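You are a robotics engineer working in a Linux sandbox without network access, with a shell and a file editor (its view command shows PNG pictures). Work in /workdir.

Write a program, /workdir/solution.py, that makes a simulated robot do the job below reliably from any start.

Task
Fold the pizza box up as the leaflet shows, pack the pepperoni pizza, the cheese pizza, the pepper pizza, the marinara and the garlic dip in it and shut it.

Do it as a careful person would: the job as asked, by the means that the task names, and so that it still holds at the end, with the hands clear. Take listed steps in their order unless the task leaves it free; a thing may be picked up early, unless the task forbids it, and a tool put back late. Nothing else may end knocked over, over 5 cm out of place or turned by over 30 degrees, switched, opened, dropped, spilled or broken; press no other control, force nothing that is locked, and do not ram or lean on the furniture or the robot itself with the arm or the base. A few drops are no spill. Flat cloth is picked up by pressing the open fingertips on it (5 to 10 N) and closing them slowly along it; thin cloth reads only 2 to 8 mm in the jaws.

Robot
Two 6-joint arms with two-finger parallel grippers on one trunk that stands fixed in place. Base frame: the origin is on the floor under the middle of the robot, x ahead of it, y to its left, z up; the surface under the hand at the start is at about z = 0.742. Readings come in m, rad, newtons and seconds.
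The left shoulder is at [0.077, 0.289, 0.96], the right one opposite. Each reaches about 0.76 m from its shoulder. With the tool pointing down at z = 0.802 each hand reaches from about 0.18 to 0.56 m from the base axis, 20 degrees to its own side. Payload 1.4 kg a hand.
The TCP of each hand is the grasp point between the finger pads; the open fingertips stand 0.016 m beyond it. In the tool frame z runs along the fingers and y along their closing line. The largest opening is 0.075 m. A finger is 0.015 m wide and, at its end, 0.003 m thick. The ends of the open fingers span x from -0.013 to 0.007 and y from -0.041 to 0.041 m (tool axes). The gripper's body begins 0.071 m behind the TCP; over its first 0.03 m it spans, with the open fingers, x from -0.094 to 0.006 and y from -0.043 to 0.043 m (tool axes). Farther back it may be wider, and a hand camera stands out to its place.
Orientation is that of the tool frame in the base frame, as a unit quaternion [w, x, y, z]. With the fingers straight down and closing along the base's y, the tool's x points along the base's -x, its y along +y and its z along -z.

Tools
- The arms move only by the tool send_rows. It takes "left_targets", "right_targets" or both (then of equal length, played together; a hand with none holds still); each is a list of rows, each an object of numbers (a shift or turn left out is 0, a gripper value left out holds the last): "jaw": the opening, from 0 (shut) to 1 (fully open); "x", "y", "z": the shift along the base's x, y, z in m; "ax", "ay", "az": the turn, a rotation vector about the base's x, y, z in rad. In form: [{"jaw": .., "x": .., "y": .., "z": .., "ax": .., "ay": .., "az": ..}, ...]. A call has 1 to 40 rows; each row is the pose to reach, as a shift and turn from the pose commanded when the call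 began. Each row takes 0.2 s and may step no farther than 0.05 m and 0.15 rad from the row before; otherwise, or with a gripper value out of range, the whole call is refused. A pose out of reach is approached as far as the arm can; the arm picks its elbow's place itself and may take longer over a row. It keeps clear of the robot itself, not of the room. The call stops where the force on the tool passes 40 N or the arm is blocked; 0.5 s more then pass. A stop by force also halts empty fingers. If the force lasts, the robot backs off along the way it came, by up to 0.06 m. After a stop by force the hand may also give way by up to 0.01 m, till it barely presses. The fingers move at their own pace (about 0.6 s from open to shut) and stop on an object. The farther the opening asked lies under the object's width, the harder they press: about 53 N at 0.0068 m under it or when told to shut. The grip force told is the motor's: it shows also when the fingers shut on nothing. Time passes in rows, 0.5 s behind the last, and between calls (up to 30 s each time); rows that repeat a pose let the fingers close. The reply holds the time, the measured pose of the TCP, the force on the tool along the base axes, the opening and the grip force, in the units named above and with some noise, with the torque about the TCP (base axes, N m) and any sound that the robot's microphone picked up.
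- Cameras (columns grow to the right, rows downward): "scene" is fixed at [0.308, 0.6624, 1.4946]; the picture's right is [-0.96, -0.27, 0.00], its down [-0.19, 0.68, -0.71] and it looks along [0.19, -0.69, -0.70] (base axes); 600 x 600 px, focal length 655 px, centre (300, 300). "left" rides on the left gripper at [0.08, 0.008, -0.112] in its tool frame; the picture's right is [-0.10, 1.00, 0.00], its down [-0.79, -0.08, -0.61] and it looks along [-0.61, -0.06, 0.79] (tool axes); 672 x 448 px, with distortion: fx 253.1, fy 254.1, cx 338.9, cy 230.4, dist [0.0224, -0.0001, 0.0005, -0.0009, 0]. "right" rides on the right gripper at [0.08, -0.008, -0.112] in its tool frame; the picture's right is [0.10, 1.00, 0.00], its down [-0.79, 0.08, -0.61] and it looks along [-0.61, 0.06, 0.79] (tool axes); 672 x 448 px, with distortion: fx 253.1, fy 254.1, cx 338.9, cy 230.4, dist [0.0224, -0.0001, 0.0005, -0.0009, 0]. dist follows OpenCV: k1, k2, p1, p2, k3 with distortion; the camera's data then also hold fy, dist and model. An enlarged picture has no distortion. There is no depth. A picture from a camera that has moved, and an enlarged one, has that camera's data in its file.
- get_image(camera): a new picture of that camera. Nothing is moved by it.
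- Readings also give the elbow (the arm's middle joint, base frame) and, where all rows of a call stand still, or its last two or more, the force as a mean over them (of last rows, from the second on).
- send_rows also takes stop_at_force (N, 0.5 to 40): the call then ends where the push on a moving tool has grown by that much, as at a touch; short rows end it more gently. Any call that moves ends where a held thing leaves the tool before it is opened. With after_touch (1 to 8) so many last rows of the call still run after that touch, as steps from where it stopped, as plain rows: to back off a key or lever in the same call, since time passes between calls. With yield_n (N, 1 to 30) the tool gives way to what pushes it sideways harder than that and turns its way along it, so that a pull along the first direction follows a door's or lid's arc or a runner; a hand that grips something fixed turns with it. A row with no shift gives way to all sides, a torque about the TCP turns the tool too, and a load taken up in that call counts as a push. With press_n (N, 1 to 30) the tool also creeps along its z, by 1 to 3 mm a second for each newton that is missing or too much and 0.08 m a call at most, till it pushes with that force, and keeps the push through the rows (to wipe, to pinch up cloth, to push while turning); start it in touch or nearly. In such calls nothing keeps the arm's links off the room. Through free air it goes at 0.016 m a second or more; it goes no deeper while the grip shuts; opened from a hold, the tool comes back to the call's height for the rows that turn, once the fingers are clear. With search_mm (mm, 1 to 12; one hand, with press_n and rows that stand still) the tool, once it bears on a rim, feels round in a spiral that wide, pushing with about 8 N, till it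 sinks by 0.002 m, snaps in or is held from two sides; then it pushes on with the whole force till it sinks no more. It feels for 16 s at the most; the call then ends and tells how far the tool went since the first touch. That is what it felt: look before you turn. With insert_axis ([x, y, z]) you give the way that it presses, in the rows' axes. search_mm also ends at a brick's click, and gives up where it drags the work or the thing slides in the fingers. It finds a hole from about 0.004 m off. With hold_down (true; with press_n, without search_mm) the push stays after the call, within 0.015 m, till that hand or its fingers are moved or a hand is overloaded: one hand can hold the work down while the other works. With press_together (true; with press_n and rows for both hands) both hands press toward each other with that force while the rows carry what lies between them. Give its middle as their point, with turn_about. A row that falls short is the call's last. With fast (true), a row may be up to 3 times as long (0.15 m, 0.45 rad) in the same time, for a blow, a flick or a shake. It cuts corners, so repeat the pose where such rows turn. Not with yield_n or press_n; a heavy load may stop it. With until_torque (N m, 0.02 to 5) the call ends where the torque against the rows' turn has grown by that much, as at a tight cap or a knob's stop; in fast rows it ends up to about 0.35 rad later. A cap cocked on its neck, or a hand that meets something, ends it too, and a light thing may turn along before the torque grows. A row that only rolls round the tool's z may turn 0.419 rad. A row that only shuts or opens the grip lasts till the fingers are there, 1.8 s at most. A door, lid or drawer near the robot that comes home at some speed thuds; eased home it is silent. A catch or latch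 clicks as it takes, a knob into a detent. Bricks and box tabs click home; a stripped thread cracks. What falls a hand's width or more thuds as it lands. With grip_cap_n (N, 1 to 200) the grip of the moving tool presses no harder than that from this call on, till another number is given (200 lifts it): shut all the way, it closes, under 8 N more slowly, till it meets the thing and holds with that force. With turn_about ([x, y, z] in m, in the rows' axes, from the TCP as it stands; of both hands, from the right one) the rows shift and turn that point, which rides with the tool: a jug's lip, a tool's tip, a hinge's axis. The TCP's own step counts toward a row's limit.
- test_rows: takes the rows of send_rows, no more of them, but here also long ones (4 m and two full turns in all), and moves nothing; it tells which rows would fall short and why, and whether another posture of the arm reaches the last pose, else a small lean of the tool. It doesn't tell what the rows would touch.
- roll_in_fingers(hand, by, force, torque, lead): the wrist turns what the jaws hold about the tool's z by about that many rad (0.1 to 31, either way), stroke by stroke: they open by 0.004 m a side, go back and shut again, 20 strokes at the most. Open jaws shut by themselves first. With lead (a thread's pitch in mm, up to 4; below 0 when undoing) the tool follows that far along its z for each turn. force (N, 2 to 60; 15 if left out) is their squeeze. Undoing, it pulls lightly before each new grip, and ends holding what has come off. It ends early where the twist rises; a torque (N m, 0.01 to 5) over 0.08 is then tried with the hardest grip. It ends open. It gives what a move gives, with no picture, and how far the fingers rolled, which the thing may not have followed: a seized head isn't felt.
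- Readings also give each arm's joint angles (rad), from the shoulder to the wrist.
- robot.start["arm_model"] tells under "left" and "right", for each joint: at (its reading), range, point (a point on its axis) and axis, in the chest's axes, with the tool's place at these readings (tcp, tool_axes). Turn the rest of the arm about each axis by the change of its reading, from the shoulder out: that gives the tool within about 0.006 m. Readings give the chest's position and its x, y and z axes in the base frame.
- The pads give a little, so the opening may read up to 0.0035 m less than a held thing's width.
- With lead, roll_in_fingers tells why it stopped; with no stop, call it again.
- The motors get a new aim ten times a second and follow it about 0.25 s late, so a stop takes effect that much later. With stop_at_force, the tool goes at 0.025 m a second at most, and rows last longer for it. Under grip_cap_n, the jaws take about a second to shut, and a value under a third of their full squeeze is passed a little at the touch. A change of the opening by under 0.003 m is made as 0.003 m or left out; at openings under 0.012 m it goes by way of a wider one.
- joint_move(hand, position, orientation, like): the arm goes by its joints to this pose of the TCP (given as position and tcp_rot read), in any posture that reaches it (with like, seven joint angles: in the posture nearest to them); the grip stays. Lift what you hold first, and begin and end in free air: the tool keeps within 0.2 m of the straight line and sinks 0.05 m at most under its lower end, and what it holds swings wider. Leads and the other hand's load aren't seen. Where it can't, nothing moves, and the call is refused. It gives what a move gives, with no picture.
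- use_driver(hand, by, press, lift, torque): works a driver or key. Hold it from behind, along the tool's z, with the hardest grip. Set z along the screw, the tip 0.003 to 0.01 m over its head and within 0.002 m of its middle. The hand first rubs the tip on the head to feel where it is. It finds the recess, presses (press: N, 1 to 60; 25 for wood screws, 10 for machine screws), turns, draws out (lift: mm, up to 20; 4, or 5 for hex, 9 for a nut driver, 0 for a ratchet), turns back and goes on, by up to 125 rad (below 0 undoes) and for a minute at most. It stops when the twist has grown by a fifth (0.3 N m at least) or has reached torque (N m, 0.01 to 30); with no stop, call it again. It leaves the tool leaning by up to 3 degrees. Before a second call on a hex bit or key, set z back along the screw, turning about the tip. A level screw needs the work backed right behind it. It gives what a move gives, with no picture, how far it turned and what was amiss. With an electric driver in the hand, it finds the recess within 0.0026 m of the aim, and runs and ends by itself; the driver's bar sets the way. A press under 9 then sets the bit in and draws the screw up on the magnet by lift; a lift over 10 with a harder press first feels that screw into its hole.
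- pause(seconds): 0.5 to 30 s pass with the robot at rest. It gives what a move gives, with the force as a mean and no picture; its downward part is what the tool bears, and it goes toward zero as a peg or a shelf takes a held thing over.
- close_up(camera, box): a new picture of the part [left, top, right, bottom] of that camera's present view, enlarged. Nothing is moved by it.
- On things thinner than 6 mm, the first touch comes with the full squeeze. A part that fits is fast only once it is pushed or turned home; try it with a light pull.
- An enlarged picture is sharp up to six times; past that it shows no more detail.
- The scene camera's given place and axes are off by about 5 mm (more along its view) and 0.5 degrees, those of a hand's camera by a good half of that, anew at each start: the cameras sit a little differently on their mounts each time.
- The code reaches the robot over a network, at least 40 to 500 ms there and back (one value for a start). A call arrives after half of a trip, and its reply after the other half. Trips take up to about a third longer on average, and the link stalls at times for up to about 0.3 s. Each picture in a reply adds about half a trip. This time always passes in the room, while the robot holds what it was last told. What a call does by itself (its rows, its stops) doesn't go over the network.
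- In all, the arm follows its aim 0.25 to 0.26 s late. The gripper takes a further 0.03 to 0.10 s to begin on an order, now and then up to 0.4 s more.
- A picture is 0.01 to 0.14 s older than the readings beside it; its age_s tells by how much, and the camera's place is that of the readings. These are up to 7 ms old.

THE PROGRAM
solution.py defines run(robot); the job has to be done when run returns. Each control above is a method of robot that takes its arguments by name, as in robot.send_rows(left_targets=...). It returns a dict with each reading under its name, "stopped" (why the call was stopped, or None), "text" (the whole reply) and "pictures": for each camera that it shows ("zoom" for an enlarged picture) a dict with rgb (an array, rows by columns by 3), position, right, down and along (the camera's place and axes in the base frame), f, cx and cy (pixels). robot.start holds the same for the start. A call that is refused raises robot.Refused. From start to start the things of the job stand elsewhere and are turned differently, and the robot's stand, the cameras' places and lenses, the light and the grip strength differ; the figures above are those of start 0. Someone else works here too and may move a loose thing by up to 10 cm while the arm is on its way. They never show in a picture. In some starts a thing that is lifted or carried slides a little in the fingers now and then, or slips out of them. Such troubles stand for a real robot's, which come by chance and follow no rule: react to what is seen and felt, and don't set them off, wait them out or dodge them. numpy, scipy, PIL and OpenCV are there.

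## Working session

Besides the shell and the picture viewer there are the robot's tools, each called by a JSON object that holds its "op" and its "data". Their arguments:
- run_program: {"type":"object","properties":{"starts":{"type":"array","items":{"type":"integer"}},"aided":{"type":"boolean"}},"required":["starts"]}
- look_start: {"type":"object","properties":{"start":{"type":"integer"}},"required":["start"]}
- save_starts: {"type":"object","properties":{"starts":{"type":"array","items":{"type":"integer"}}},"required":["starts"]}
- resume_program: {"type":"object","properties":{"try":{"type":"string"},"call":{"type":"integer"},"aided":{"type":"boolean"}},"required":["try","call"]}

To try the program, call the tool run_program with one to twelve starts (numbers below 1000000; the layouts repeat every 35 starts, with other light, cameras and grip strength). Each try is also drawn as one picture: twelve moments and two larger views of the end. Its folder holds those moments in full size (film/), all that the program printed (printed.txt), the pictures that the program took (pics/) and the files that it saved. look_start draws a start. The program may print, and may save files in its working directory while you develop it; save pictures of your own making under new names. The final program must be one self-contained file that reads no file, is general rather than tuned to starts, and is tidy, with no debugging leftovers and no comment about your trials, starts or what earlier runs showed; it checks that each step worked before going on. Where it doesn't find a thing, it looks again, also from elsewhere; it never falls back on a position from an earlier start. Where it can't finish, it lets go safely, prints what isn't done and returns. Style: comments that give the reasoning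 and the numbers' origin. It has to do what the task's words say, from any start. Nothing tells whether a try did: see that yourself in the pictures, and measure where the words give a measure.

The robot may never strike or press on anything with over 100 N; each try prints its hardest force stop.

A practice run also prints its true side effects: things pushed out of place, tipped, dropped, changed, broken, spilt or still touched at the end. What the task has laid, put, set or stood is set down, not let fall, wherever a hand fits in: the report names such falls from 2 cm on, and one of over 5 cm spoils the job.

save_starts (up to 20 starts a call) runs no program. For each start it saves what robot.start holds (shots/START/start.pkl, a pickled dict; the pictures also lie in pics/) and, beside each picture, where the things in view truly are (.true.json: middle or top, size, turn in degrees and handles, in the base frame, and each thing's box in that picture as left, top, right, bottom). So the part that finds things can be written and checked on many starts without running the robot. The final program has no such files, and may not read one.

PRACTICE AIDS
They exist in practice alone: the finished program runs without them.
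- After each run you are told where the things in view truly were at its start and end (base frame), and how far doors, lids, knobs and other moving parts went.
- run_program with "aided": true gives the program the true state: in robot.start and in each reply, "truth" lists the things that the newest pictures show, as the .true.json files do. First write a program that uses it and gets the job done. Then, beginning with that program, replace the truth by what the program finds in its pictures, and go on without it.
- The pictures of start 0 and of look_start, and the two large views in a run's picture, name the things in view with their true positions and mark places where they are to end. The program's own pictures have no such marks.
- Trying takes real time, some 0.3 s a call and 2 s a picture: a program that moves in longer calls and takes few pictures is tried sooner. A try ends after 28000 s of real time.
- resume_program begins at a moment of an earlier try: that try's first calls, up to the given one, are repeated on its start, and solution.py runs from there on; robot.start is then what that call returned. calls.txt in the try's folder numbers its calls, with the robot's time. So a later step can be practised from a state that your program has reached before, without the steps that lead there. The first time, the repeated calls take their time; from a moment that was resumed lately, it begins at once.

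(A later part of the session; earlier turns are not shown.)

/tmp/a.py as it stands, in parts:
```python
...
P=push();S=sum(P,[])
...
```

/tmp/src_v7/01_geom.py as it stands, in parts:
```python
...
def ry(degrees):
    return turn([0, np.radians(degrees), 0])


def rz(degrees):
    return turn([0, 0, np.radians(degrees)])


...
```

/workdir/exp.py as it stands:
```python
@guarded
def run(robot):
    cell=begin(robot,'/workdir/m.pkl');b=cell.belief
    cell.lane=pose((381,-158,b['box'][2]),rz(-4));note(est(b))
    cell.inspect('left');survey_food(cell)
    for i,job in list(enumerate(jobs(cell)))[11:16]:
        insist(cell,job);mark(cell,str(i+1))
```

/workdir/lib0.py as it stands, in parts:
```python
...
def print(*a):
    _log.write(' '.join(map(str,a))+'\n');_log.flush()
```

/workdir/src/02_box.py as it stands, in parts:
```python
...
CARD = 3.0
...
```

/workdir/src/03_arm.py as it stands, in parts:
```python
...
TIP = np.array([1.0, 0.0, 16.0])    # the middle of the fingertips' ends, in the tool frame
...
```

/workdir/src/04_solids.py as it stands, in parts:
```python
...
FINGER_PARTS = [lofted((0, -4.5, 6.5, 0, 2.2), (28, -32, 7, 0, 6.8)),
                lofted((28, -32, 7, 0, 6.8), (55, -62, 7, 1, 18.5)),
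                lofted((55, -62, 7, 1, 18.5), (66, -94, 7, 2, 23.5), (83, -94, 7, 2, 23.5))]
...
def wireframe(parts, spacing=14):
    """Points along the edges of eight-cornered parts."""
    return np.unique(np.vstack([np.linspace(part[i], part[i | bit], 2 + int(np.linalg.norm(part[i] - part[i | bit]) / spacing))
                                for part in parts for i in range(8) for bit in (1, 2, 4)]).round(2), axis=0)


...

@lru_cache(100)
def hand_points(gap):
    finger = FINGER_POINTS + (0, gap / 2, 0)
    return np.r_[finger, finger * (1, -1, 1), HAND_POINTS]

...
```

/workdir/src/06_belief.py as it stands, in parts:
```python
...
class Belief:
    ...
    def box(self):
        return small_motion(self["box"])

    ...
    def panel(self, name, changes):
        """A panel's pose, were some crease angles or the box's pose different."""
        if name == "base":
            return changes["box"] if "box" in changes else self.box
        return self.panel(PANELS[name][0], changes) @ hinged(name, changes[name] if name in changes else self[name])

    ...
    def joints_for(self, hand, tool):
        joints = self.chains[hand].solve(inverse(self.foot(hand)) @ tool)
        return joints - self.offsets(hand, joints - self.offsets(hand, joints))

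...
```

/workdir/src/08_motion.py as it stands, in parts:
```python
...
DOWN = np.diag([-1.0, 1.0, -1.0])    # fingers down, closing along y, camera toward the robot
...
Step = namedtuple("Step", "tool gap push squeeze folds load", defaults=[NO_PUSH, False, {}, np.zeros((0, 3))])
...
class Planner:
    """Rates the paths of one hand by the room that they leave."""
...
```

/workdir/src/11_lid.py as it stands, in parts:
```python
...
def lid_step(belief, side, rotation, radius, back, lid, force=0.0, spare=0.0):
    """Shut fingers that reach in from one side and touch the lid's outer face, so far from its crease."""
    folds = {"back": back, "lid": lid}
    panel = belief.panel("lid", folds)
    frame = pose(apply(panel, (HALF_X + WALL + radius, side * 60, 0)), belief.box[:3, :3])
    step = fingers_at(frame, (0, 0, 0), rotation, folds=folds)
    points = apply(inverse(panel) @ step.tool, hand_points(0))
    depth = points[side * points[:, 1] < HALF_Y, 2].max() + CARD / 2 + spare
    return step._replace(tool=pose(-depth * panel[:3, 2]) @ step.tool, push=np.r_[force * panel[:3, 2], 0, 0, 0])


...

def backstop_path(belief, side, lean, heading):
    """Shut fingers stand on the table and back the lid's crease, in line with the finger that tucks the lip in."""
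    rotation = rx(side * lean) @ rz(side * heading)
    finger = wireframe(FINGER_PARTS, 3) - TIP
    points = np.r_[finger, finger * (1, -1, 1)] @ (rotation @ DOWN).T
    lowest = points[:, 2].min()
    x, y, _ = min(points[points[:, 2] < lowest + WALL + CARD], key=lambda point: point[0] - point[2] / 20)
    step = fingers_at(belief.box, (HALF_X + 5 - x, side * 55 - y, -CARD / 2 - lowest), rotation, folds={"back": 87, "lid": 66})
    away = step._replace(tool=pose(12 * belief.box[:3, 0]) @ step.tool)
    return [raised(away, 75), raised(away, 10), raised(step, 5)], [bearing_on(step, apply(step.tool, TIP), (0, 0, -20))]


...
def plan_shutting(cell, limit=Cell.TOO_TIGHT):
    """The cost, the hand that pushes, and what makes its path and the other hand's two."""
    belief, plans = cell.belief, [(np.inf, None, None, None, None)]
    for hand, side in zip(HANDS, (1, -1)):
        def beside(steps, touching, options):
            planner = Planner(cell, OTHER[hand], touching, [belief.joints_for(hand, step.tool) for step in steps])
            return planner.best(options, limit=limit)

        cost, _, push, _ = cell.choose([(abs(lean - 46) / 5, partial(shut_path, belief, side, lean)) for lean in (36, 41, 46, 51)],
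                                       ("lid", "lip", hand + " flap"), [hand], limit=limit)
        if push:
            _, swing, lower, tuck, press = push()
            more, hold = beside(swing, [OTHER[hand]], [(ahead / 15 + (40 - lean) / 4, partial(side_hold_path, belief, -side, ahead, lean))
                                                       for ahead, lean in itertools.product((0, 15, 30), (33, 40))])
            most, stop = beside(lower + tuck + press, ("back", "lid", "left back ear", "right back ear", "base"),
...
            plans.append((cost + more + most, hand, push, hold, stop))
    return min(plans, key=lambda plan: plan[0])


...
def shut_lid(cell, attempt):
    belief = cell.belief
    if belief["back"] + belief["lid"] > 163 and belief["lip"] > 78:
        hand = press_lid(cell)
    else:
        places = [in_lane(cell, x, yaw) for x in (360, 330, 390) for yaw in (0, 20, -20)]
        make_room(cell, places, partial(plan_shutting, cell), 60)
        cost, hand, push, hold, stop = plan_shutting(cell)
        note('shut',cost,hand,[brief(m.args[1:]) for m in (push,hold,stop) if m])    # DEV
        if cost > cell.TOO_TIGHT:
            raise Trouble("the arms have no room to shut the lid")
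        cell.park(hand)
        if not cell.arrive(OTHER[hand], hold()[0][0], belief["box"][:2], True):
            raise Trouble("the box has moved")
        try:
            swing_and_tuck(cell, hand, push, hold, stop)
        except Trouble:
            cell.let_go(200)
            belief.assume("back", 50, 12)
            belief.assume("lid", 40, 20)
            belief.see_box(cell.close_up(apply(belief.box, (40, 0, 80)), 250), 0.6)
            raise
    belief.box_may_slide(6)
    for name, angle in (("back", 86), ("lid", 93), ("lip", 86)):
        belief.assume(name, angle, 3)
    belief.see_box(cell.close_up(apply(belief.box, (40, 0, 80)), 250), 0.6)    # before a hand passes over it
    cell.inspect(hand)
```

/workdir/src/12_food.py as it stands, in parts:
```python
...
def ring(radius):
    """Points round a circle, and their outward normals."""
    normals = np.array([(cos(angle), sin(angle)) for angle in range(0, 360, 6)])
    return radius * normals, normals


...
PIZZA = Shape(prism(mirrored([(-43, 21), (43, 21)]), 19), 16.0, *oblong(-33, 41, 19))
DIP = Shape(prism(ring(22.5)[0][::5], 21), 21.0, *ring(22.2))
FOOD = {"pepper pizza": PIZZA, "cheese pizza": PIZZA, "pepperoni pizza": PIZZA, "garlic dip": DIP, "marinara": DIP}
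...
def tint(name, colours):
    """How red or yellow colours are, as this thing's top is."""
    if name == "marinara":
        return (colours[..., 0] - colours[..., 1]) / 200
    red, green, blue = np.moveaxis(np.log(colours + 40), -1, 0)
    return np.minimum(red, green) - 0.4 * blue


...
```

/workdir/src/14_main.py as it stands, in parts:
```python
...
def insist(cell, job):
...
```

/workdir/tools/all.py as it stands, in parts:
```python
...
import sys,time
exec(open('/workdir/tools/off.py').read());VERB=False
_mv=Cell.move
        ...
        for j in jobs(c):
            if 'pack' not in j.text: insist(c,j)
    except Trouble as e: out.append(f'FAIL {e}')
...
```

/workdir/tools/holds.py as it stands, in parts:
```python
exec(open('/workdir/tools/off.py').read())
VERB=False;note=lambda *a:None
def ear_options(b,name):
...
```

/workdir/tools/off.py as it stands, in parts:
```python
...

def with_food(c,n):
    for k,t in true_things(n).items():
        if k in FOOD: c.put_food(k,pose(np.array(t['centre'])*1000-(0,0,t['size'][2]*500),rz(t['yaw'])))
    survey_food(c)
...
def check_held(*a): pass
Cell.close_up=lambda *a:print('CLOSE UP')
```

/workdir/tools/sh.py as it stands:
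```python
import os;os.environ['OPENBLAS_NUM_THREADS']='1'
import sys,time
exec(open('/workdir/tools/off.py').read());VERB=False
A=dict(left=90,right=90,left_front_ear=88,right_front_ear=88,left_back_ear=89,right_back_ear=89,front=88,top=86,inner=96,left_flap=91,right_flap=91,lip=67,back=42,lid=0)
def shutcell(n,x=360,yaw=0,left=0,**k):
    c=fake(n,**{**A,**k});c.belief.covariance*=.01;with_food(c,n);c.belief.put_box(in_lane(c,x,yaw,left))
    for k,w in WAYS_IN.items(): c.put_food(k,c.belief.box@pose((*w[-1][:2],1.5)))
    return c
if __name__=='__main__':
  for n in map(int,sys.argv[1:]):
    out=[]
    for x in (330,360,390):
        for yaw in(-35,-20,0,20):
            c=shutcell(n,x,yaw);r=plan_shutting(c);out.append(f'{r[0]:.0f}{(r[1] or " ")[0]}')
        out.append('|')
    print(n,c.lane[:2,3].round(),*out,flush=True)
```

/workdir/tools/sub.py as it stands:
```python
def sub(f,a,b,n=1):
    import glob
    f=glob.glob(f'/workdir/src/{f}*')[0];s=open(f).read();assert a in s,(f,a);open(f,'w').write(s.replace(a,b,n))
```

```bash
cd /workdir && python3 - <<'E'
exec(open('tools/sub.py').read())
sub('11','rotation, folds={"back": 87, "lid": 66})','rotation, folds={"back": 93, "lid": 52})')
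sub('11','beside(lower + tuck + press, ("back", "lid", "left back ear", "right back ear", "base"),','beside(lower + tuck + press, (),')
sub('11','''    panel = belief.panel("lid", folds)
    rotation = belief.box[:3, :3] @ ry(-roll) @ rz(-side * 90) @ ry(-lean) @ rz(side * max(90 - back - lid, 0)) @ DOWN
''','''    panel, twist = belief.panel("lid", folds), max(90 - back - lid, 0)
    rotation = belief.box[:3, :3] @ ry(-roll) @ rz(-side * 90) @ ry(-lean - (53 - lean) * twist / 50) @ rz(side * twist) @ DOWN
''')
E
cat > /tmp/c.py <<'E'
import sys;sys.argv=['',42]
src=open('/tmp/a.py').read();exec(src[:src.index('lips=')])
PL=Planner(c,'right',(),[b.joints_for('left',s.tool) for s in sum(P[2:],[])])
for lean in(10,20,30,40):
    for h in(90,60,30,0,-30,-60):
        print(lean,h,why(PL,sum(backstop_path(b,1,lean,h),[])))
E
python3 /tmp/c.py
```

```text
48.60029406469005 left ['(1 46)', '(-1 0 33)', '(1 40 20)']
10 90 room 21(J3@0) trunk 66@1 other -59@2 card 5@3 clutter 19@3 /4
10 60 room 19(J3@0) trunk 59@2 other -44@2 card 5@3 clutter 24@3 /4
10 30 room 18(J3@0) trunk 64@0 other -29@3 card 6@2 clutter 31@3 /4
10 0 room 18(J3@0) trunk 64@0 other -32@3 card 4@3 clutter 26@3 /4
10 -30 room 18(J3@0) trunk 68@0 other -27@2 card 5@3 clutter 42@1 /4
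10 -60 room 21(J3@0) trunk 75@0 other -19@2 card 5@3 clutter 47@1 /4
20 90 room 22(J3@0) trunk 71@1 other -43@2 card 6@3 clutter 26@3 /4
20 60 room 20(J3@0) trunk 63@2 other -29@2 card 5@3 clutter 27@3 /4
20 30 room 19(J3@0) trunk 67@0 other -17@3 card 1@3 clutter 33@3 /4
20 0 room 19(J3@0) trunk 68@0 other -21@0 card -0@3 clutter 32@3 /4
20 -30 room 19(J3@0) trunk 73@0 other -29@0 card 5@3 clutter 37@1 /4
20 -60 room 21(J3@0) trunk 71@0 other -25@3 card 5@3 clutter 44@1 /4
30 90 room 23(J3@0) trunk 71@1 other -29@1 card 3@3 clutter 22@3 /4
30 60 room 21(J3@0) trunk 68@2 other -18@2 card -1@3 clutter 29@1 /4
30 30 room 19(J3@0) trunk 71@0 other -7@2 card -1@3 clutter 34@1 /4
30 0 room 20(J3@0) trunk 75@0 other -9@0 card -1@3 clutter 36@3 /4
30 -30 room 19(J3@0) trunk 79@0 other -26@2 card -1@3 clutter 24@1 /4
30 -60 room 21(J3@0) trunk 79@0 other -25@3 card -1@3 clutter 33@1 /4
40 90 room 23(J3@0) trunk 67@1 other -25@2 card -1@3 clutter 18@1 /4
40 60 room 21(J3@0) trunk 75@0 other -9@2 card -4@3 clutter 28@1 /4
40 30 room 20(J3@0) trunk 78@0 other 4@3 card -1@2 clutter 36@1 /4
40 0 room 20(J3@0) trunk 84@0 other 5@0 card -1@2 clutter 39@3 /4
40 -30 room 20(J3@0) trunk 87@0 other -24@2 card -1@3 clutter 17@1 /4
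40 -60 room 21(J3@0) trunk 88@0 other -21@2 card -2@3 clutter 26@1 /4
```

```bash
cd /workdir && python3 - <<'E'
exec(open('tools/sub.py').read())
sub('11','def backstop_path(belief, side, lean, heading):\n    """Shut fingers stand on the table and back the lid\'s crease, in line with the finger that tucks the lip in."""','def backstop_path(belief, side, lean, heading, aside):\n    """Shut fingers stand on the table and back the lid\'s crease, about in line with the finger that tucks the lip in."""')
sub('11','side * 55 - y','side * (58 - aside) - y')
sub('11','''[(lean / 15 + abs(heading - 70) / 20, partial(backstop_path, belief, side, lean, heading))
                                 for lean, heading in itertools.product((10, 20, 30, 40), range(-80, 91, 10))])''','''[(lean / 15 + (aside / 12) ** 2, partial(backstop_path, belief, side, lean, heading, aside))
                                 for lean, heading, aside in itertools.product((5, 12, 20, 30), range(-90, 91, 15), (22, 33, 44))])''')
sub('11','    finger = wireframe(FINGER_PARTS, 3) - TIP\n    points = np.r_[finger, finger * (1, -1, 1)] @ (rotation @ DOWN).T\n','    points = (SHUT_FINGERS - TIP) @ (rotation @ DOWN).T\n')
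sub('04','\n\n\n@lru_cache(100)','\nSHUT_FINGERS = wireframe([part * (1, s, 1) for part in FINGER_PARTS for s in (1, -1)], 3)\n\n\n@lru_cache(100)')
sub('11','''[(abs(lean - 46) / 5, partial(shut_path, belief, side, lean)) for lean in (36, 41, 46, 51)]''','''[(abs(lean - 49) / 5, partial(shut_path, belief, side, lean)) for lean in (39, 44, 49)]''')
E
sed -i 's/backstop_path(b,1,lean,h)/backstop_path(b,1,lean,h,33)/; s/for lean in(10,20,30,40)/for lean in(10,25)/;s/(90,60,30,0,-30,-60)/(60,30,0,-30,-60,-90)/' /tmp/c.py; python3 /tmp/c.py; time python3 tools/sh.py 0 2 5 10 12 18 19; python3 /tmp/a.py 42 | sed -n '1,8p;$p'
```

```text
15.479988257782535 left ['(1 49)', '(-1 0 33)', '(1 12 15 33)']
10 60 room 20(J3@0) trunk 64@2 other -18@2 card 5@3 clutter 37@3 /4
10 30 room 18(J3@0) trunk 67@0 other -8@3 card 5@3 clutter 41@3 /4
10 0 room 19(J3@0) trunk 67@0 other -13@0 card 4@3 clutter 38@3 /4
10 -30 room 19(J3@0) trunk 73@0 other -24@0 card 5@3 clutter 54@3 /4
10 -60 room 21(J3@0) trunk 75@0 other -25@2 card 5@3 clutter 60@1 /4
10 -90 room 17(J6@2) trunk 65@3 other -26@3 card -1@3 clutter 6@1 /4
25 60 room 20(J3@0) trunk 71@2 other -2@3 card 0@3 clutter 47@3 /4
25 30 room 19(J3@0) trunk 74@0 other 12@2 card -1@2 clutter 49@3 /4
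25 0 room 19(J3@0) trunk 78@0 other 15@0 card -0@3 clutter 51@1 /4
25 -30 room 19(J3@0) trunk 82@0 other -22@3 card 2@3 clutter 54@1 /4
25 -60 room 21(J3@0) trunk 81@0 other -18@3 card 3@3 clutter 64@1 /4
25 -90 room 24(J3@0) trunk 80@0 other 14@3 card -13@3 clutter 44@1 /4
0 [ 313. -191.] inf  inf  inf  21l | inf  inf  inf  22l | inf  inf  inf  inf  |
2 [ 453. -175.] inf  inf  inf  50l | inf  inf  inf  20l | inf  inf  inf  58l |
5 [ 381. -106.] inf  inf  13l 41l | inf  inf  inf  16l | inf  inf  inf  54l |
10 [ 381. -158.] inf  inf  15l 42l | inf  inf  inf  17l | inf  inf  inf  61l |
12 [350. -38.] inf  inf  12l 41l | inf  inf  12l 25l | inf  inf  inf  inf  |
18 [ 407. -207.] inf  inf  inf  22l | inf  inf  inf  23l | inf  inf  inf  inf  |
19 [456. -32.] inf  inf  12l 41l | inf  inf  13l 25l | inf  inf  inf  inf  |
15.479988257782535 left ['(1 49)', '(-1 0 33)', '(1 12 15 33)']
0.5 {back:42 lid:0 lip:67} ((200 86 98) (150 53 142)) R:lid=2 R:lip=5 R:left flap=5
1 {back:42 lid:0 lip:67} ((200 60 78) (150 27 122)) R:lid=3 R:lip=6 R:left flap=6 F:lip=12
1.5 {back:42 lid:0 lip:67} ((196 60 82) (147 27 126)) R:lid=-1 R:lip=1 R:left flap=1
2 {back:42 lid:0 lip:67} ((193 60 86) (143 27 130)) R:lid=-6 R:lip=-3 R:left flap=-3
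2.5 {back:56 lid:2 lip:67} ((161 62 116) (98 38 147)) R:lid=-5 R:lip=-4 R:left flap=-3
3 {back:70 lid:5 lip:67} ((127 62 149) (56 49 163)) R:lid=-1 R:lip=-1 R:left flap=0
3.5 {back:79 lid:15 lip:67} ((81 62 152) (8 56 159)) R:lid=1 R:lip=7 R:left flap=3
stop R:lid=1 R:back=1 F:lid=4 F:back=4 B:lid=12 | R:lid=11 R:back=11
real	0m9.448s
user	0m9.454s
sys	0m0.112s
```

```bash
cd /workdir && python3 - <<'E'
exec(open('tools/sub.py').read())
sub('11',".max() + CARD / 2 + spare\n    return Step(",".max() + CARD / 2 + spare\n    depth += twist / 8    # the corner of a leaning lid meets the pad first\n    return Step(")
sub('11','for x in (360, 330, 390) for yaw in (0, 20, -20)]','for x in (350, 325, 375) for yaw in (20, 10, 0, 30, -20)]')
E
sed -n 60,171p src/12_food.py | grep -v '^$'; D=5 python3 tools/food.py -q 'runs/074_start*/food*' 'runs/075_start10/food_[57]*pkl' | tail -25
```

```text
    half, yaws, scores = int(50 / step), way + np.arange(-90, 90, 5) if shape is PIZZA else [way], []
    for yaw in yaws:
        template, rotation = np.zeros((2 * half + 1, 2 * half + 1, 2), np.float32), rz(yaw)[:2, :2]
        np.subtract.at(template, tuple(np.int32(shape.points @ rotation.T / step + half + 0.5).T), shape.normals @ rotation.T)
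        scores.append(cv2.matchTemplate(slopes, template, cv2.TM_CCORR) / len(shape.points))
    best = np.max(scores, 0)
    rows, columns = np.nonzero((best > 0.25) & (best == cv2.dilate(best, np.ones((half, half)))))
    order = np.argsort(-best[rows, columns])[:6]
    return [(row + half, column + half, yaws[np.argmax([score[row, column] for score in scores])])
            for row, column in zip(rows[order], columns[order])]
def fit_food(belief, view, name, guess):
    """Draw a thing's outline onto a picture from a guess of its pose. Gives how well it fits (0 to 1) and the pose."""
    shape, (camera, _) = FOOD[name], belief.camera(view)
    colours = cv2.GaussianBlur(view.rgb.astype(np.float32), (0, 0), 0.7)
    image, to_camera = tint(name, colours), inverse(camera)
    def on_top(place, points):
        return apply(place, np.c_[points, np.full(len(points), shape.level)])
    def sample(picture, points):
        return map_coordinates(picture, view.project(apply(to_camera, points)).T[::-1], order=1, mode="nearest")
    def visible(points):
        hidden = [hides(*part, camera[:3, 3], points, 1) for part in belief.robot_solids(view.camera) + belief.box_solids()]
        return view.within(view.project(apply(to_camera, points))) & ~np.any(hidden, 0)
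    def colours_at(points):
        return np.transpose([sample(colours[..., channel], points) for channel in range(3)])
    shown, place = visible(on_top(guess, shape.points + 2 * shape.normals)), guess
    if shown.mean() < 0.6:
        return 0, guess
    points, normals, spacing, half = shape.points[shown], shape.normals[shown], 0.33, 50
    across = points[:, None] + normals[:, None] * spacing * np.arange(-half, half + 1)[:, None]
    for stride in (2.0, 0.8, 0.3):
        # How steeply the tint falls on the way out across each point, and how far each change would move that point.
        profiles = sample(image, on_top(place, across.reshape(-1, 2))).reshape(len(points), -1)
        falls = np.maximum(-gaussian_filter1d(profiles, 1.5, order=1) / spacing, 0)
        eye = apply(inverse(place), camera[:3, 3])
        slopes = np.c_[normals, np.sum((points - eye[:2]) * normals, 1) / (eye[2] - shape.level),
                       np.radians(points[:, 0] * normals[:, 1] - points[:, 1] * normals[:, 0])]
        changes = stride * CHANGES * (1, 1, 1, shape is PIZZA)
        index = np.clip(np.int32(changes @ slopes.T / spacing + half + 0.5), 0, 2 * half)
        merits = gaussian_filter1d(np.log1p(falls / 0.03), 1.5 * stride)[np.arange(len(points)), index].mean(1)
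        best = np.argmax(merits - ((place[2, 3] + changes[:, 2] - guess[2, 3]) / 40) ** 2)
        place = place @ pose(changes[best, :3], rz(changes[best, 3]))
    score = np.tanh(gaussian_filter1d(falls, 3)[np.arange(len(points)), index[best]] / 0.025).mean()
    middle = shape.points.mean(0)
    *inside, border = (on_top(place, middle + share * (shape.points - middle)) for share in (0.2, 0.35, 0.5, 0.65, 0.85))
    inside, border = (points[visible(points)] for points in (np.vstack(inside), border))
    if len(inside) < 140 or len(border) < 35 or named(shape, colours_at(inside), np.median(colours_at(border), 0)) != name:
        return 0, guess
    return score * min(shown.mean() + 0.15, 1), place
def find_food(belief, view, expected, middle, reach):
    """The poses of the food that a picture shows within reach of a point, or where it is expected."""
    step, found = 2.0, {}
    xs, ys = (np.arange(value - reach, value + reach, step) for value in middle[:2])
    height = belief["box"][2] + 22    # the tops, be it on the board, on the table or in the box
    colours, seen = from_above(belief, view, xs, ys, height)
    for name, shape in FOOD.items():
        # A crust is hard to tell from the board. It is taken to start on the left; 8 mm of error would do no harm.
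        way = yaw_of(expected[name]) if name in expected else -90
        fits = [fit_food(belief, view, name, pose((xs[row], ys[column], height - shape.level), rz(yaw)))
                for row, column, yaw in likely_places(name, way, colours, seen, step)]
        if name in expected:
            score, place = fit_food(belief, view, name, expected[name])
            fits.append((score + 0.12, place))
        score, place = max(fits, key=lambda fit: fit[0], default=(0, None))
        tell_food(name,fits)    # DEV
        if score > WELL_SEEN:
            found[name] = place
    return found
def note_food(cell, view, middle, reach=190):
    """Take in the food that a picture shows, and give its names."""
    found = find_food(cell.belief, view, cell.food, middle, reach)
    for name, place in found.items():
        cell.put_food(name, place)
    return set(found)
def look_for(cell, name):
    """Look where a thing last was, also with the scene camera, and then at one part of the table after another."""
    last = [cell.food[name][:3, 3]] if name in cell.food else []
    spots = 3 * last + [apply(cell.lane, (x, y, 0)) for y in (250, 120, 380, 0) for x in (-20, 120, 260)]
    for number, spot in enumerate(spots):
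        hand = "left" if spot[1] > -60 else "right"
        cell.park(OTHER[hand])
        with contextlib.suppress(Trouble):
            view = cell.view_of(hand, spot + (0, 0, 20), 220, (0, -60, 60)[number % 3])
            cell.belief.see_box(view)
            if name in note_food(cell, view, spot):
                return
        if number % 3 == 2 and name in note_food(cell, cell.close_up(spot, 330), spot, 330):
            return
    raise Trouble(f"the {name} isn't to be found")
def survey_food(cell):
    """Find all the food. Tall things such as the leaflet may stand anywhere beyond what has been found so far."""
    for name in FOOD:
        if name not in cell.food:
            look_for(cell, name)
        x, y, _ = np.max([place[:3, 3] for place in cell.food.values()], 0)
        table = cell.belief["box"][2]
        cell.tall_things = [(pose((x + 55, y, table), ry(20)), block((0, -150, -20), (300, 400, 350)))]
        cell.tall_things += [(pose((x, y, table)), block((-600, left, -20), (100, 500, height))) for left, height in ((55, 38), (145, 75))]
305 found 155
due 110 ok 108 scores [ 91.  98.  99. 101. 108.] false [] second [100. 100. 100. 100.] rms [1.6 1.5 3.3]
```

```bash
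cd /workdir && cat tools/food.py | head -50; D=5 python3 tools/food.py 'runs/074_start*/food*' 'runs/075_start10/food_[57]*pkl' | tail -32 | cut -c1-150
```

```text
# food.py glob... : the food finder on saved pictures, against the truth
import os;os.environ["OPENBLAS_NUM_THREADS"]="1"
exec(open('/workdir/tools/replay.py').read().split("if __name__")[0])
from multiprocessing import Pool
F={'rough':[0]}
def tell_food(n,fits): F[n]=fits
def one(f):
    try: b,v,T=load_look(f)
    except Exception: return []
    if not any(n in T for n in FOOD) or 'left_tcp_rot' not in b.reading: return []
    if 'look' in f and not b.see_box(v): return []
    mid=np.mean([T[n]['centre'] for n in FOOD if n in T],0)*1000;t0=time.time()
    F['all']=[];found=find_food(b,v,{n:pose(np.array(T[n]['centre'])*1000+(0,0,-10)+np.array({'7':(10,3,0),'5':(-4,2,0),'10':(-1,4,1),'16':(4,0,0)}.get(f.split('start')[1].split('/')[0],0))+np.array(eval(os.environ.get('O','2,-3,1'))),rz(T[n]['yaw']+2)) for n in FOOD if n in T},mid,260)
    if '-r' in sys.argv:
        for n,sc,r,p in F['all']:
            if sc>.55 and os.environ['N'] in n: print(f[9:-4],n,'%.2f'%sc,' '.join('%.3f'%x for x in r),n in T and np.linalg.norm(p-1000*np.array(T[n]['centre']))<30)
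    pass;out=[];cam=b.camera(v)[0]
    for n in FOOD:
        sc=sorted((s for s,_ in F[n]),reverse=True)+[0,0]
        if n not in T:
            if n in found: out.append((f,n,-1,sc[0],sc[1],np.r_[found[n][:3,3],0],0))
            continue
        c=np.array(T[n]['centre'])*1000;c[2]-=T[n]["size"][2]*500;P=pose(c,rz(T[n]['yaw']));s=FOOD[n]
        pts=apply(P,np.c_[s.points,np.full(len(s.points),s.level)])
        vis=(v.within(v.project(apply(inverse(cam),pts)))&~np.any([hides(*p,cam[:3,3],pts,1) for p in b.robot_solids(v.camera)+b.box_solids()],0)).mean()
        d=np.r_[found[n][:3,3]-c,np.degrees(rotvec(found[n][:3,:3]@P[:3,:3].T)[2])*(s is PIZZA)] if n in found else None
        if d is not None: d[:3]-={'7':(10,3,0),'5':(-4,2,0),'10':(-1,4,1),'16':(4,0,0)}.get(f.split('start')[1].split('/')[0],0)
        out.append((f,n,vis,sc[0],sc[1],d,cam[:3,3]-c))
    return out
if __name__=='__main__':
    R=sum(Pool(2).map(one,sorted(sum((glob.glob(g) for g in sys.argv[1:] if g[0]!='-'),[]))),[])
    for f,n,vis,s,s2,d,e in R:
        bad=(d is None and vis>.85 and np.hypot(*e[:2])<1.2*e[2]) or d is not None and (np.abs(d).max()>float(os.environ.get('D',9)))
        if '-q' not in sys.argv and bad or '-v' in sys.argv and d is not None: print(f[f.index('runs')+5:-4].replace('start',''),n,f'vis {vis:.2f} s {s:.2f}/{s2:.2f}',d,np.round(e))
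    print(len(R),'found',sum(r[5] is not None for r in R))
    G=[r for r in R if r[2]>.85 and np.hypot(*r[6][:2])<1.2*r[6][2]];ok=[r for r in G if r[5] is not None and np.abs(r[5][:3]).max()<9]
    print('due',len(G),'ok',len(ok),'scores',np.round(np.sort([r[3] for r in ok])[[0,2,5,10,30]]*100),'false',np.round(np.sort([r[3] for r in R if r[5] is not None and np.abs(r[5][:3]).max()>12])[::-1][:8]*100),'second',np.round(np.sort([r[4] for r in R])[::-1][:4]*100),'rms',np.sqrt(np.mean([r[5][:3]**2 for r in ok],0)))
074_5/food_021_left garlic dip vis 1.00 s 1.12/1.00 [-5.3 -0.7  5.4  0. ] [-146.   87.  290.]
074_5/food_023_left garlic dip vis 1.00 s 1.12/1.00 [-1.7  1.4  6.8  0. ] [-40.  47. 212.]
074_5/food_027_left garlic dip vis 1.00 s 1.12/1.00 [-0.8  3.4  7.2  0. ] [-13.  90. 195.]
074_7/food_022_left pepperoni pizza vis 1.00 s 0.12/0.00 None [-311.   51.  277.]
074_7/food_022_left garlic dip vis 1.00 s 1.12/1.00 [-3.6  0.9  6.6  0. ] [-89.  75. 277.]
075_10/food_505_left garlic dip vis 1.00 s 1.12/1.00 [-2.   1.6  7.7  0. ] [-28.  83. 240.]
075_10/food_507_left garlic dip vis 1.00 s 1.12/1.00 [-1.9  2.4  8.8  0. ] [-28.  83. 240.]
075_10/food_510_left garlic dip vis 1.00 s 1.12/1.00 [1.2 2.5 6.8 0. ] [ 51. 105. 206.]
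075_10/food_515_left garlic dip vis 1.00 s 1.12/1.00 [-1.   0.3  6.5  0. ] [ -3.  40. 248.]
075_10/food_537_left pepper pizza vis 0.63 s 0.90/0.74 [-2.4  4.3  5.6  2. ] [-69. 308. 240.]
075_10/food_591_left cheese pizza vis 0.62 s 0.90/0.76 [ 1.6  6.2  5.9 -0. ] [ 26. 310. 237.]
075_10/food_594_left garlic dip vis 1.00 s 1.11/0.96 [7.9 5.1 3.4 0. ] [187. 149. 115.]
075_10/food_717_left garlic dip vis 1.00 s 1.10/0.95 [5.6 5.  3.4 0. ] [150. 152. 115.]
075_10/food_723_left garlic dip vis 1.00 s 1.10/0.89 [5.8 4.1 3.4 0. ] [149. 151. 115.]
075_10/food_727_left garlic dip vis 1.00 s 1.10/0.92 [5.  4.1 2.6 0. ] [150. 163. 111.]
075_10/food_733_left garlic dip vis 1.00 s 1.10/0.89 [6.8 4.9 4.6 0. ] [148. 151. 115.]
075_10/food_750_left garlic dip vis 1.00 s 1.12/1.00 [-2.3  4.6  9.3  0. ] [-42. 135. 245.]
075_10/food_753_left garlic dip vis 1.00 s 1.11/0.98 [-1.7  6.3  3.4  0. ] [-11. 191. 132.]
075_10/food_769_left pepperoni pizza vis 0.87 s 1.01/0.81 [-0.6  3.2  5.8  0.8] [-120.  243.  255.]
075_10/food_769_left garlic dip vis 1.00 s 1.12/1.00 [-2.   1.3  8.1  0. ] [-51.  65. 250.]
075_10/food_774_left garlic dip vis 1.00 s 1.12/1.00 [-1.8  0.4  6.   0. ] [-48.  61. 248.]
075_10/food_779_left garlic dip vis 1.00 s 1.12/1.00 [-2.1  0.4  7.2  0. ] [-48.  59. 248.]
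075_10/food_784_left cheese pizza vis 1.00 s 1.08/0.96 [-0.9  1.8  5.1 -0. ] [-87. 278. 256.]
075_10/food_784_left pepperoni pizza vis 0.92 s 1.01/0.80 [-1.8  1.9  5.6  0.8] [-120.  239.  256.]
075_10/food_784_left garlic dip vis 1.00 s 1.12/1.00 [-2.1  0.4  6.5  0. ] [-51.  61. 251.]
075_10/food_788_left pepperoni pizza vis 0.88 s 1.00/0.80 [-1.7  1.4  5.2  0.8] [-120.  239.  258.]
075_10/food_788_left garlic dip vis 1.00 s 1.12/1.00 [-2.1  0.1  6.5  0. ] [-51.  61. 253.]
305 found 155
due 110 ok 108 scores [ 91.  98.  99. 101. 108.] false [] second [100. 100. 100. 100.] rms [1.6 1.5 3.3]
```

```bash
cd /workdir && python3 - <<'E'
exec(open('tools/sub.py').read())
sub('12','''    red, green, blue = np.moveaxis(np.log(colours + 40), -1, 0)
''','''    if name == "garlic dip":
        return (colours[..., :2].min(-1) - 0.8 * colours[..., 2]) / 200
    red, green, blue = np.moveaxis(np.log(colours + 40), -1, 0)
''')
E
D=4 python3 tools/food.py 'runs/074_start*/food*' 'runs/075_start10/food_[57]*pkl' | grep -E "garlic|due" | cut -c1-130
```

```text
074_0/food_021_left garlic dip vis 1.00 s 1.12/1.00 [-0.7  1.   4.8  0. ] [-53. 123. 286.]
074_16/food_021_left garlic dip vis 1.00 s 1.12/1.00 [-4.8  2.2  4.8  0. ] [-76. 125. 289.]
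074_5/food_021_left garlic dip vis 1.00 s 1.12/1.00 [-4.7 -1.   4.5  0. ] [-146.   87.  290.]
074_5/food_023_left garlic dip vis 1.00 s 1.12/1.00 [-1.4  0.8  5.7  0. ] [-40.  47. 212.]
074_5/food_027_left garlic dip vis 1.00 s 1.12/1.00 [-0.7  2.1  5.   0. ] [-13.  90. 195.]
074_7/food_022_left garlic dip vis 1.00 s 1.12/1.00 [-2.7  0.3  4.5  0. ] [-89.  75. 277.]
075_10/food_505_left garlic dip vis 1.00 s 1.12/1.00 [-1.7  1.3  6.8  0. ] [-28.  83. 240.]
075_10/food_507_left garlic dip vis 1.00 s 1.12/1.00 [-1.7  1.3  6.   0. ] [-28.  83. 240.]
075_10/food_510_left garlic dip vis 1.00 s 1.12/1.00 [0.6 1.4 4.9 0. ] [ 51. 105. 206.]
075_10/food_515_left garlic dip vis 1.00 s 1.12/1.00 [-1.   0.   4.5  0. ] [ -3.  40. 248.]
075_10/food_551_left garlic dip vis 1.00 s 1.12/0.99 [4.4 4.  2.6 0. ] [162. 150. 114.]
075_10/food_717_left garlic dip vis 1.00 s 1.11/0.97 [4.6 4.7 3.1 0. ] [150. 152. 115.]
075_10/food_723_left garlic dip vis 1.00 s 1.09/0.96 [4.6 3.5 3.1 0. ] [149. 151. 115.]
075_10/food_727_left garlic dip vis 1.00 s 1.09/0.95 [4.4 3.9 2.6 0. ] [150. 163. 111.]
075_10/food_733_left garlic dip vis 1.00 s 1.06/0.94 [5.1 3.4 3.8 0. ] [148. 151. 115.]
075_10/food_750_left garlic dip vis 1.00 s 1.12/1.00 [-1.4  2.   5.1  0. ] [-42. 135. 245.]
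075_10/food_769_left garlic dip vis 1.00 s 1.12/1.00 [-1.3  0.4  5.7  0. ] [-51.  65. 250.]
075_10/food_774_left garlic dip vis 1.00 s 1.12/1.00 [-1.8  0.1  5.6  0. ] [-48.  61. 248.]
075_10/food_779_left garlic dip vis 1.00 s 1.12/1.00 [-1.8  0.1  5.6  0. ] [-48.  59. 248.]
075_10/food_784_left garlic dip vis 1.00 s 1.12/1.00 [-1.8  0.1  5.6  0. ] [-51.  61. 251.]
075_10/food_788_left garlic dip vis 1.00 s 1.12/1.00 [-1.8  0.1  5.6  0. ] [-51.  61. 253.]
due 110 ok 109 scores [ 91.  98.  99. 101. 108.] false [] second [100. 100. 100. 100.] rms [1.5 1.4 3. ]
```

```bash
cd /workdir && python3 - <<'E'
exec(open('tools/sub.py').read())
sub('12','*ring(22.2))','*ring(22.5))')
s=open('tools/all.py').read()
s=s.replace("            if 'pack' not in j.text: insist(c,j)","            insist(c,j)").replace("    try:\n        for j","    try:\n        with_food(c,n)\n        for j")
open('tools/all.py','w').write(s)
s=open('tools/off.py').read().replace("lambda *a:print('CLOSE UP')","lambda *a:None");open('tools/off.py','w').write(s)
E
D=4 python3 tools/food.py -q 'runs/074_start*/food*' 'runs/075_start10/food_[57]*pkl' | tail -1; (python3 tools/all.py 7 12 > /tmp/o1 2>&1 & python3 tools/all.py 18 0 > /tmp/o2 2>&1; wait; cat /tmp/o1 /tmp/o2)
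```

```text
due 110 ok 109 scores [ 90.  98.  99. 101. 108.] false [] second [100. 100. 100. 100.] rms [1.4 1.4 2.3]
7 [ 356. -136.  -15.] prise:r0 fold:r1 =93 | prise:r12 fold:r29 =93 | slide:r0(400) fold:l23 =47 | fold:l3 =85 | fold:r24 =47 | fold:r4 =85 | fold:r4 =86 | fold:r32 =38 | fold:r7 =88 | tip:r0 fold:l10 double:l3 roll:l7 ridge 2 (-70 10 0) =1 | slide:r0(252) prise:r0 fold:r6 =93 | prise:r2 fold:r21 =89 | prise:r0 fold:r4 =67 | slide:r0(340) tip:r12 raise:r9 =48 | pack:l8   in hand 0.00 (0 0 0) True =4 | rake:l3 pack:l1   in hand 0.00 (0 0 0) True =4 | rake:l5 pack:l0   in hand 0.00 (0 0 0) True =4 | slide:r1(376) pack:l2   in hand 0.00 (0 0 0) True =6 | pack:l1   in hand 0.00 (0 0 0) True =6 | slide:r1(350) shut 9 left ((1 49) (-1 0 33) (1 12 15 22)) =179 | 54s
12 [350. -38.  -7.] prise:l0 fold:r4 =93 | prise:r12 fold:l12 =93 | slide:r0(400) fold:l23 =47 | fold:l1 =85 | fold:r27 =38 | fold:r2 =85 | fold:r3 =86 | fold:l11 =76 | fold:r10 =93 | tip:r2 fold:l6 double:r1 roll:l3 ridge 3 (-55 20 0) =1 | slide:l0(252) prise:l14 fold:r18 =89 | prise:r2 slide:l0(242) fold:l27 =89 | prise:r12 fold:r6 =67 | slide:l0(370) tip:r4 slide:l0(340) raise:l3 =48 | pack:l0   in hand 0.00 (0 0 0) True =4 | pack:l0   in hand 0.00 (0 0 0) True =4 | slide:l1(372) pack:l4   in hand 0.00 (0 0 0) True =4 | pack:l1   in hand 0.00 (0 0 0) True =6 | pack:l1   in hand 0.00 (0 0 0) True =6 | slide:l1(350) shut 12 left ((1 49) (-1 0 33) (1 12 15 33)) =179 | 56s
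18 [ 407. -207.   -3.] prise:r0 fold:r1 =93 | prise:r12 fold:r12 =93 | slide:r0(340) fold:r8 =83 | slide:r0(400) fold:r20 =56 | fold:r8 =85 | fold:r14 =76 | fold:r11 =93 | fold:r32 =46 | fold:r11 =88 | tip:r15 slide:r0(420) fold:r14 roll:l5 ridge 4 (-70 20 0) =1 | slide:r0(252) prise:r0 fold:r6 =93 | prise:r2 fold:r11 =93 | prise:r0 fold:r4 =67 | slide:r0(340) tip:r4 raise:l9 =48 | pack:r0   in hand 0.00 (0 0 0) True =4 | slide:r1(371) pack:l2   in hand 0.00 (0 0 0) True =5 | rake:l5 pack:l4   in hand 0.00 (0 0 0) True =5 | pack:r1   in hand 0.00 (0 0 0) True =7 | pack:r1   in hand 0.00 (0 0 0) True =7 | slide:r1(350) shut 11 left ((1 49) (-1 0 33) (1 12 -75 22)) =179 | 45s
0 [ 313. -191.   -6.] prise:r0 fold:r1 =93 | slide:r0(400) prise:r12 fold:r12 =93 | fold:l28 =38 | fold:l3 =85 | fold:r20 =56 | fold:r6 =85 | fold:r9 =76 | fold:r12 =93 | fold:r29 =46 | fold:r8 =88 | tip:r4 slide:r0(420) fold:l14 double:l3 roll:l7 ridge 4 (-70 20 0) =1 | slide:r0(252) prise:r0 fold:r6 =93 | prise:r2 fold:r18 =93 | prise:r0 fold:r3 =67 | slide:r0(340) tip:r4 raise:r16 =48 | pack:r0   in hand 0.00 (0 0 0) True =4 | slide:r1(372) pack:l3   in hand 0.00 (0 0 0) True =4 | rake:l5 pack:r1   in hand 0.00 (0 0 0) True =4 | pack:r1   in hand 0.00 (0 0 0) True =7 | pack:r1   in hand 0.00 (0 0 0) True =7 | slide:r1(350) shut 10 left ((1 49) (-1 0 33) (1 12 -75 22)) =179 | 44s
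```

```bash
cd /workdir && printf '@guarded\ndef run(robot): play(robot)\n' > exp.py && ./mk
cat > fin <<'E'
#!/bin/bash
# builds the final solution.py
cd /workdir; cat src/[0-9]*.py | grep -v '# DEV' > solution.py; python3 -c "exec(open('solution.py').read())"; wc solution.py
E
chmod +x fin
```

```text
(no output)
```

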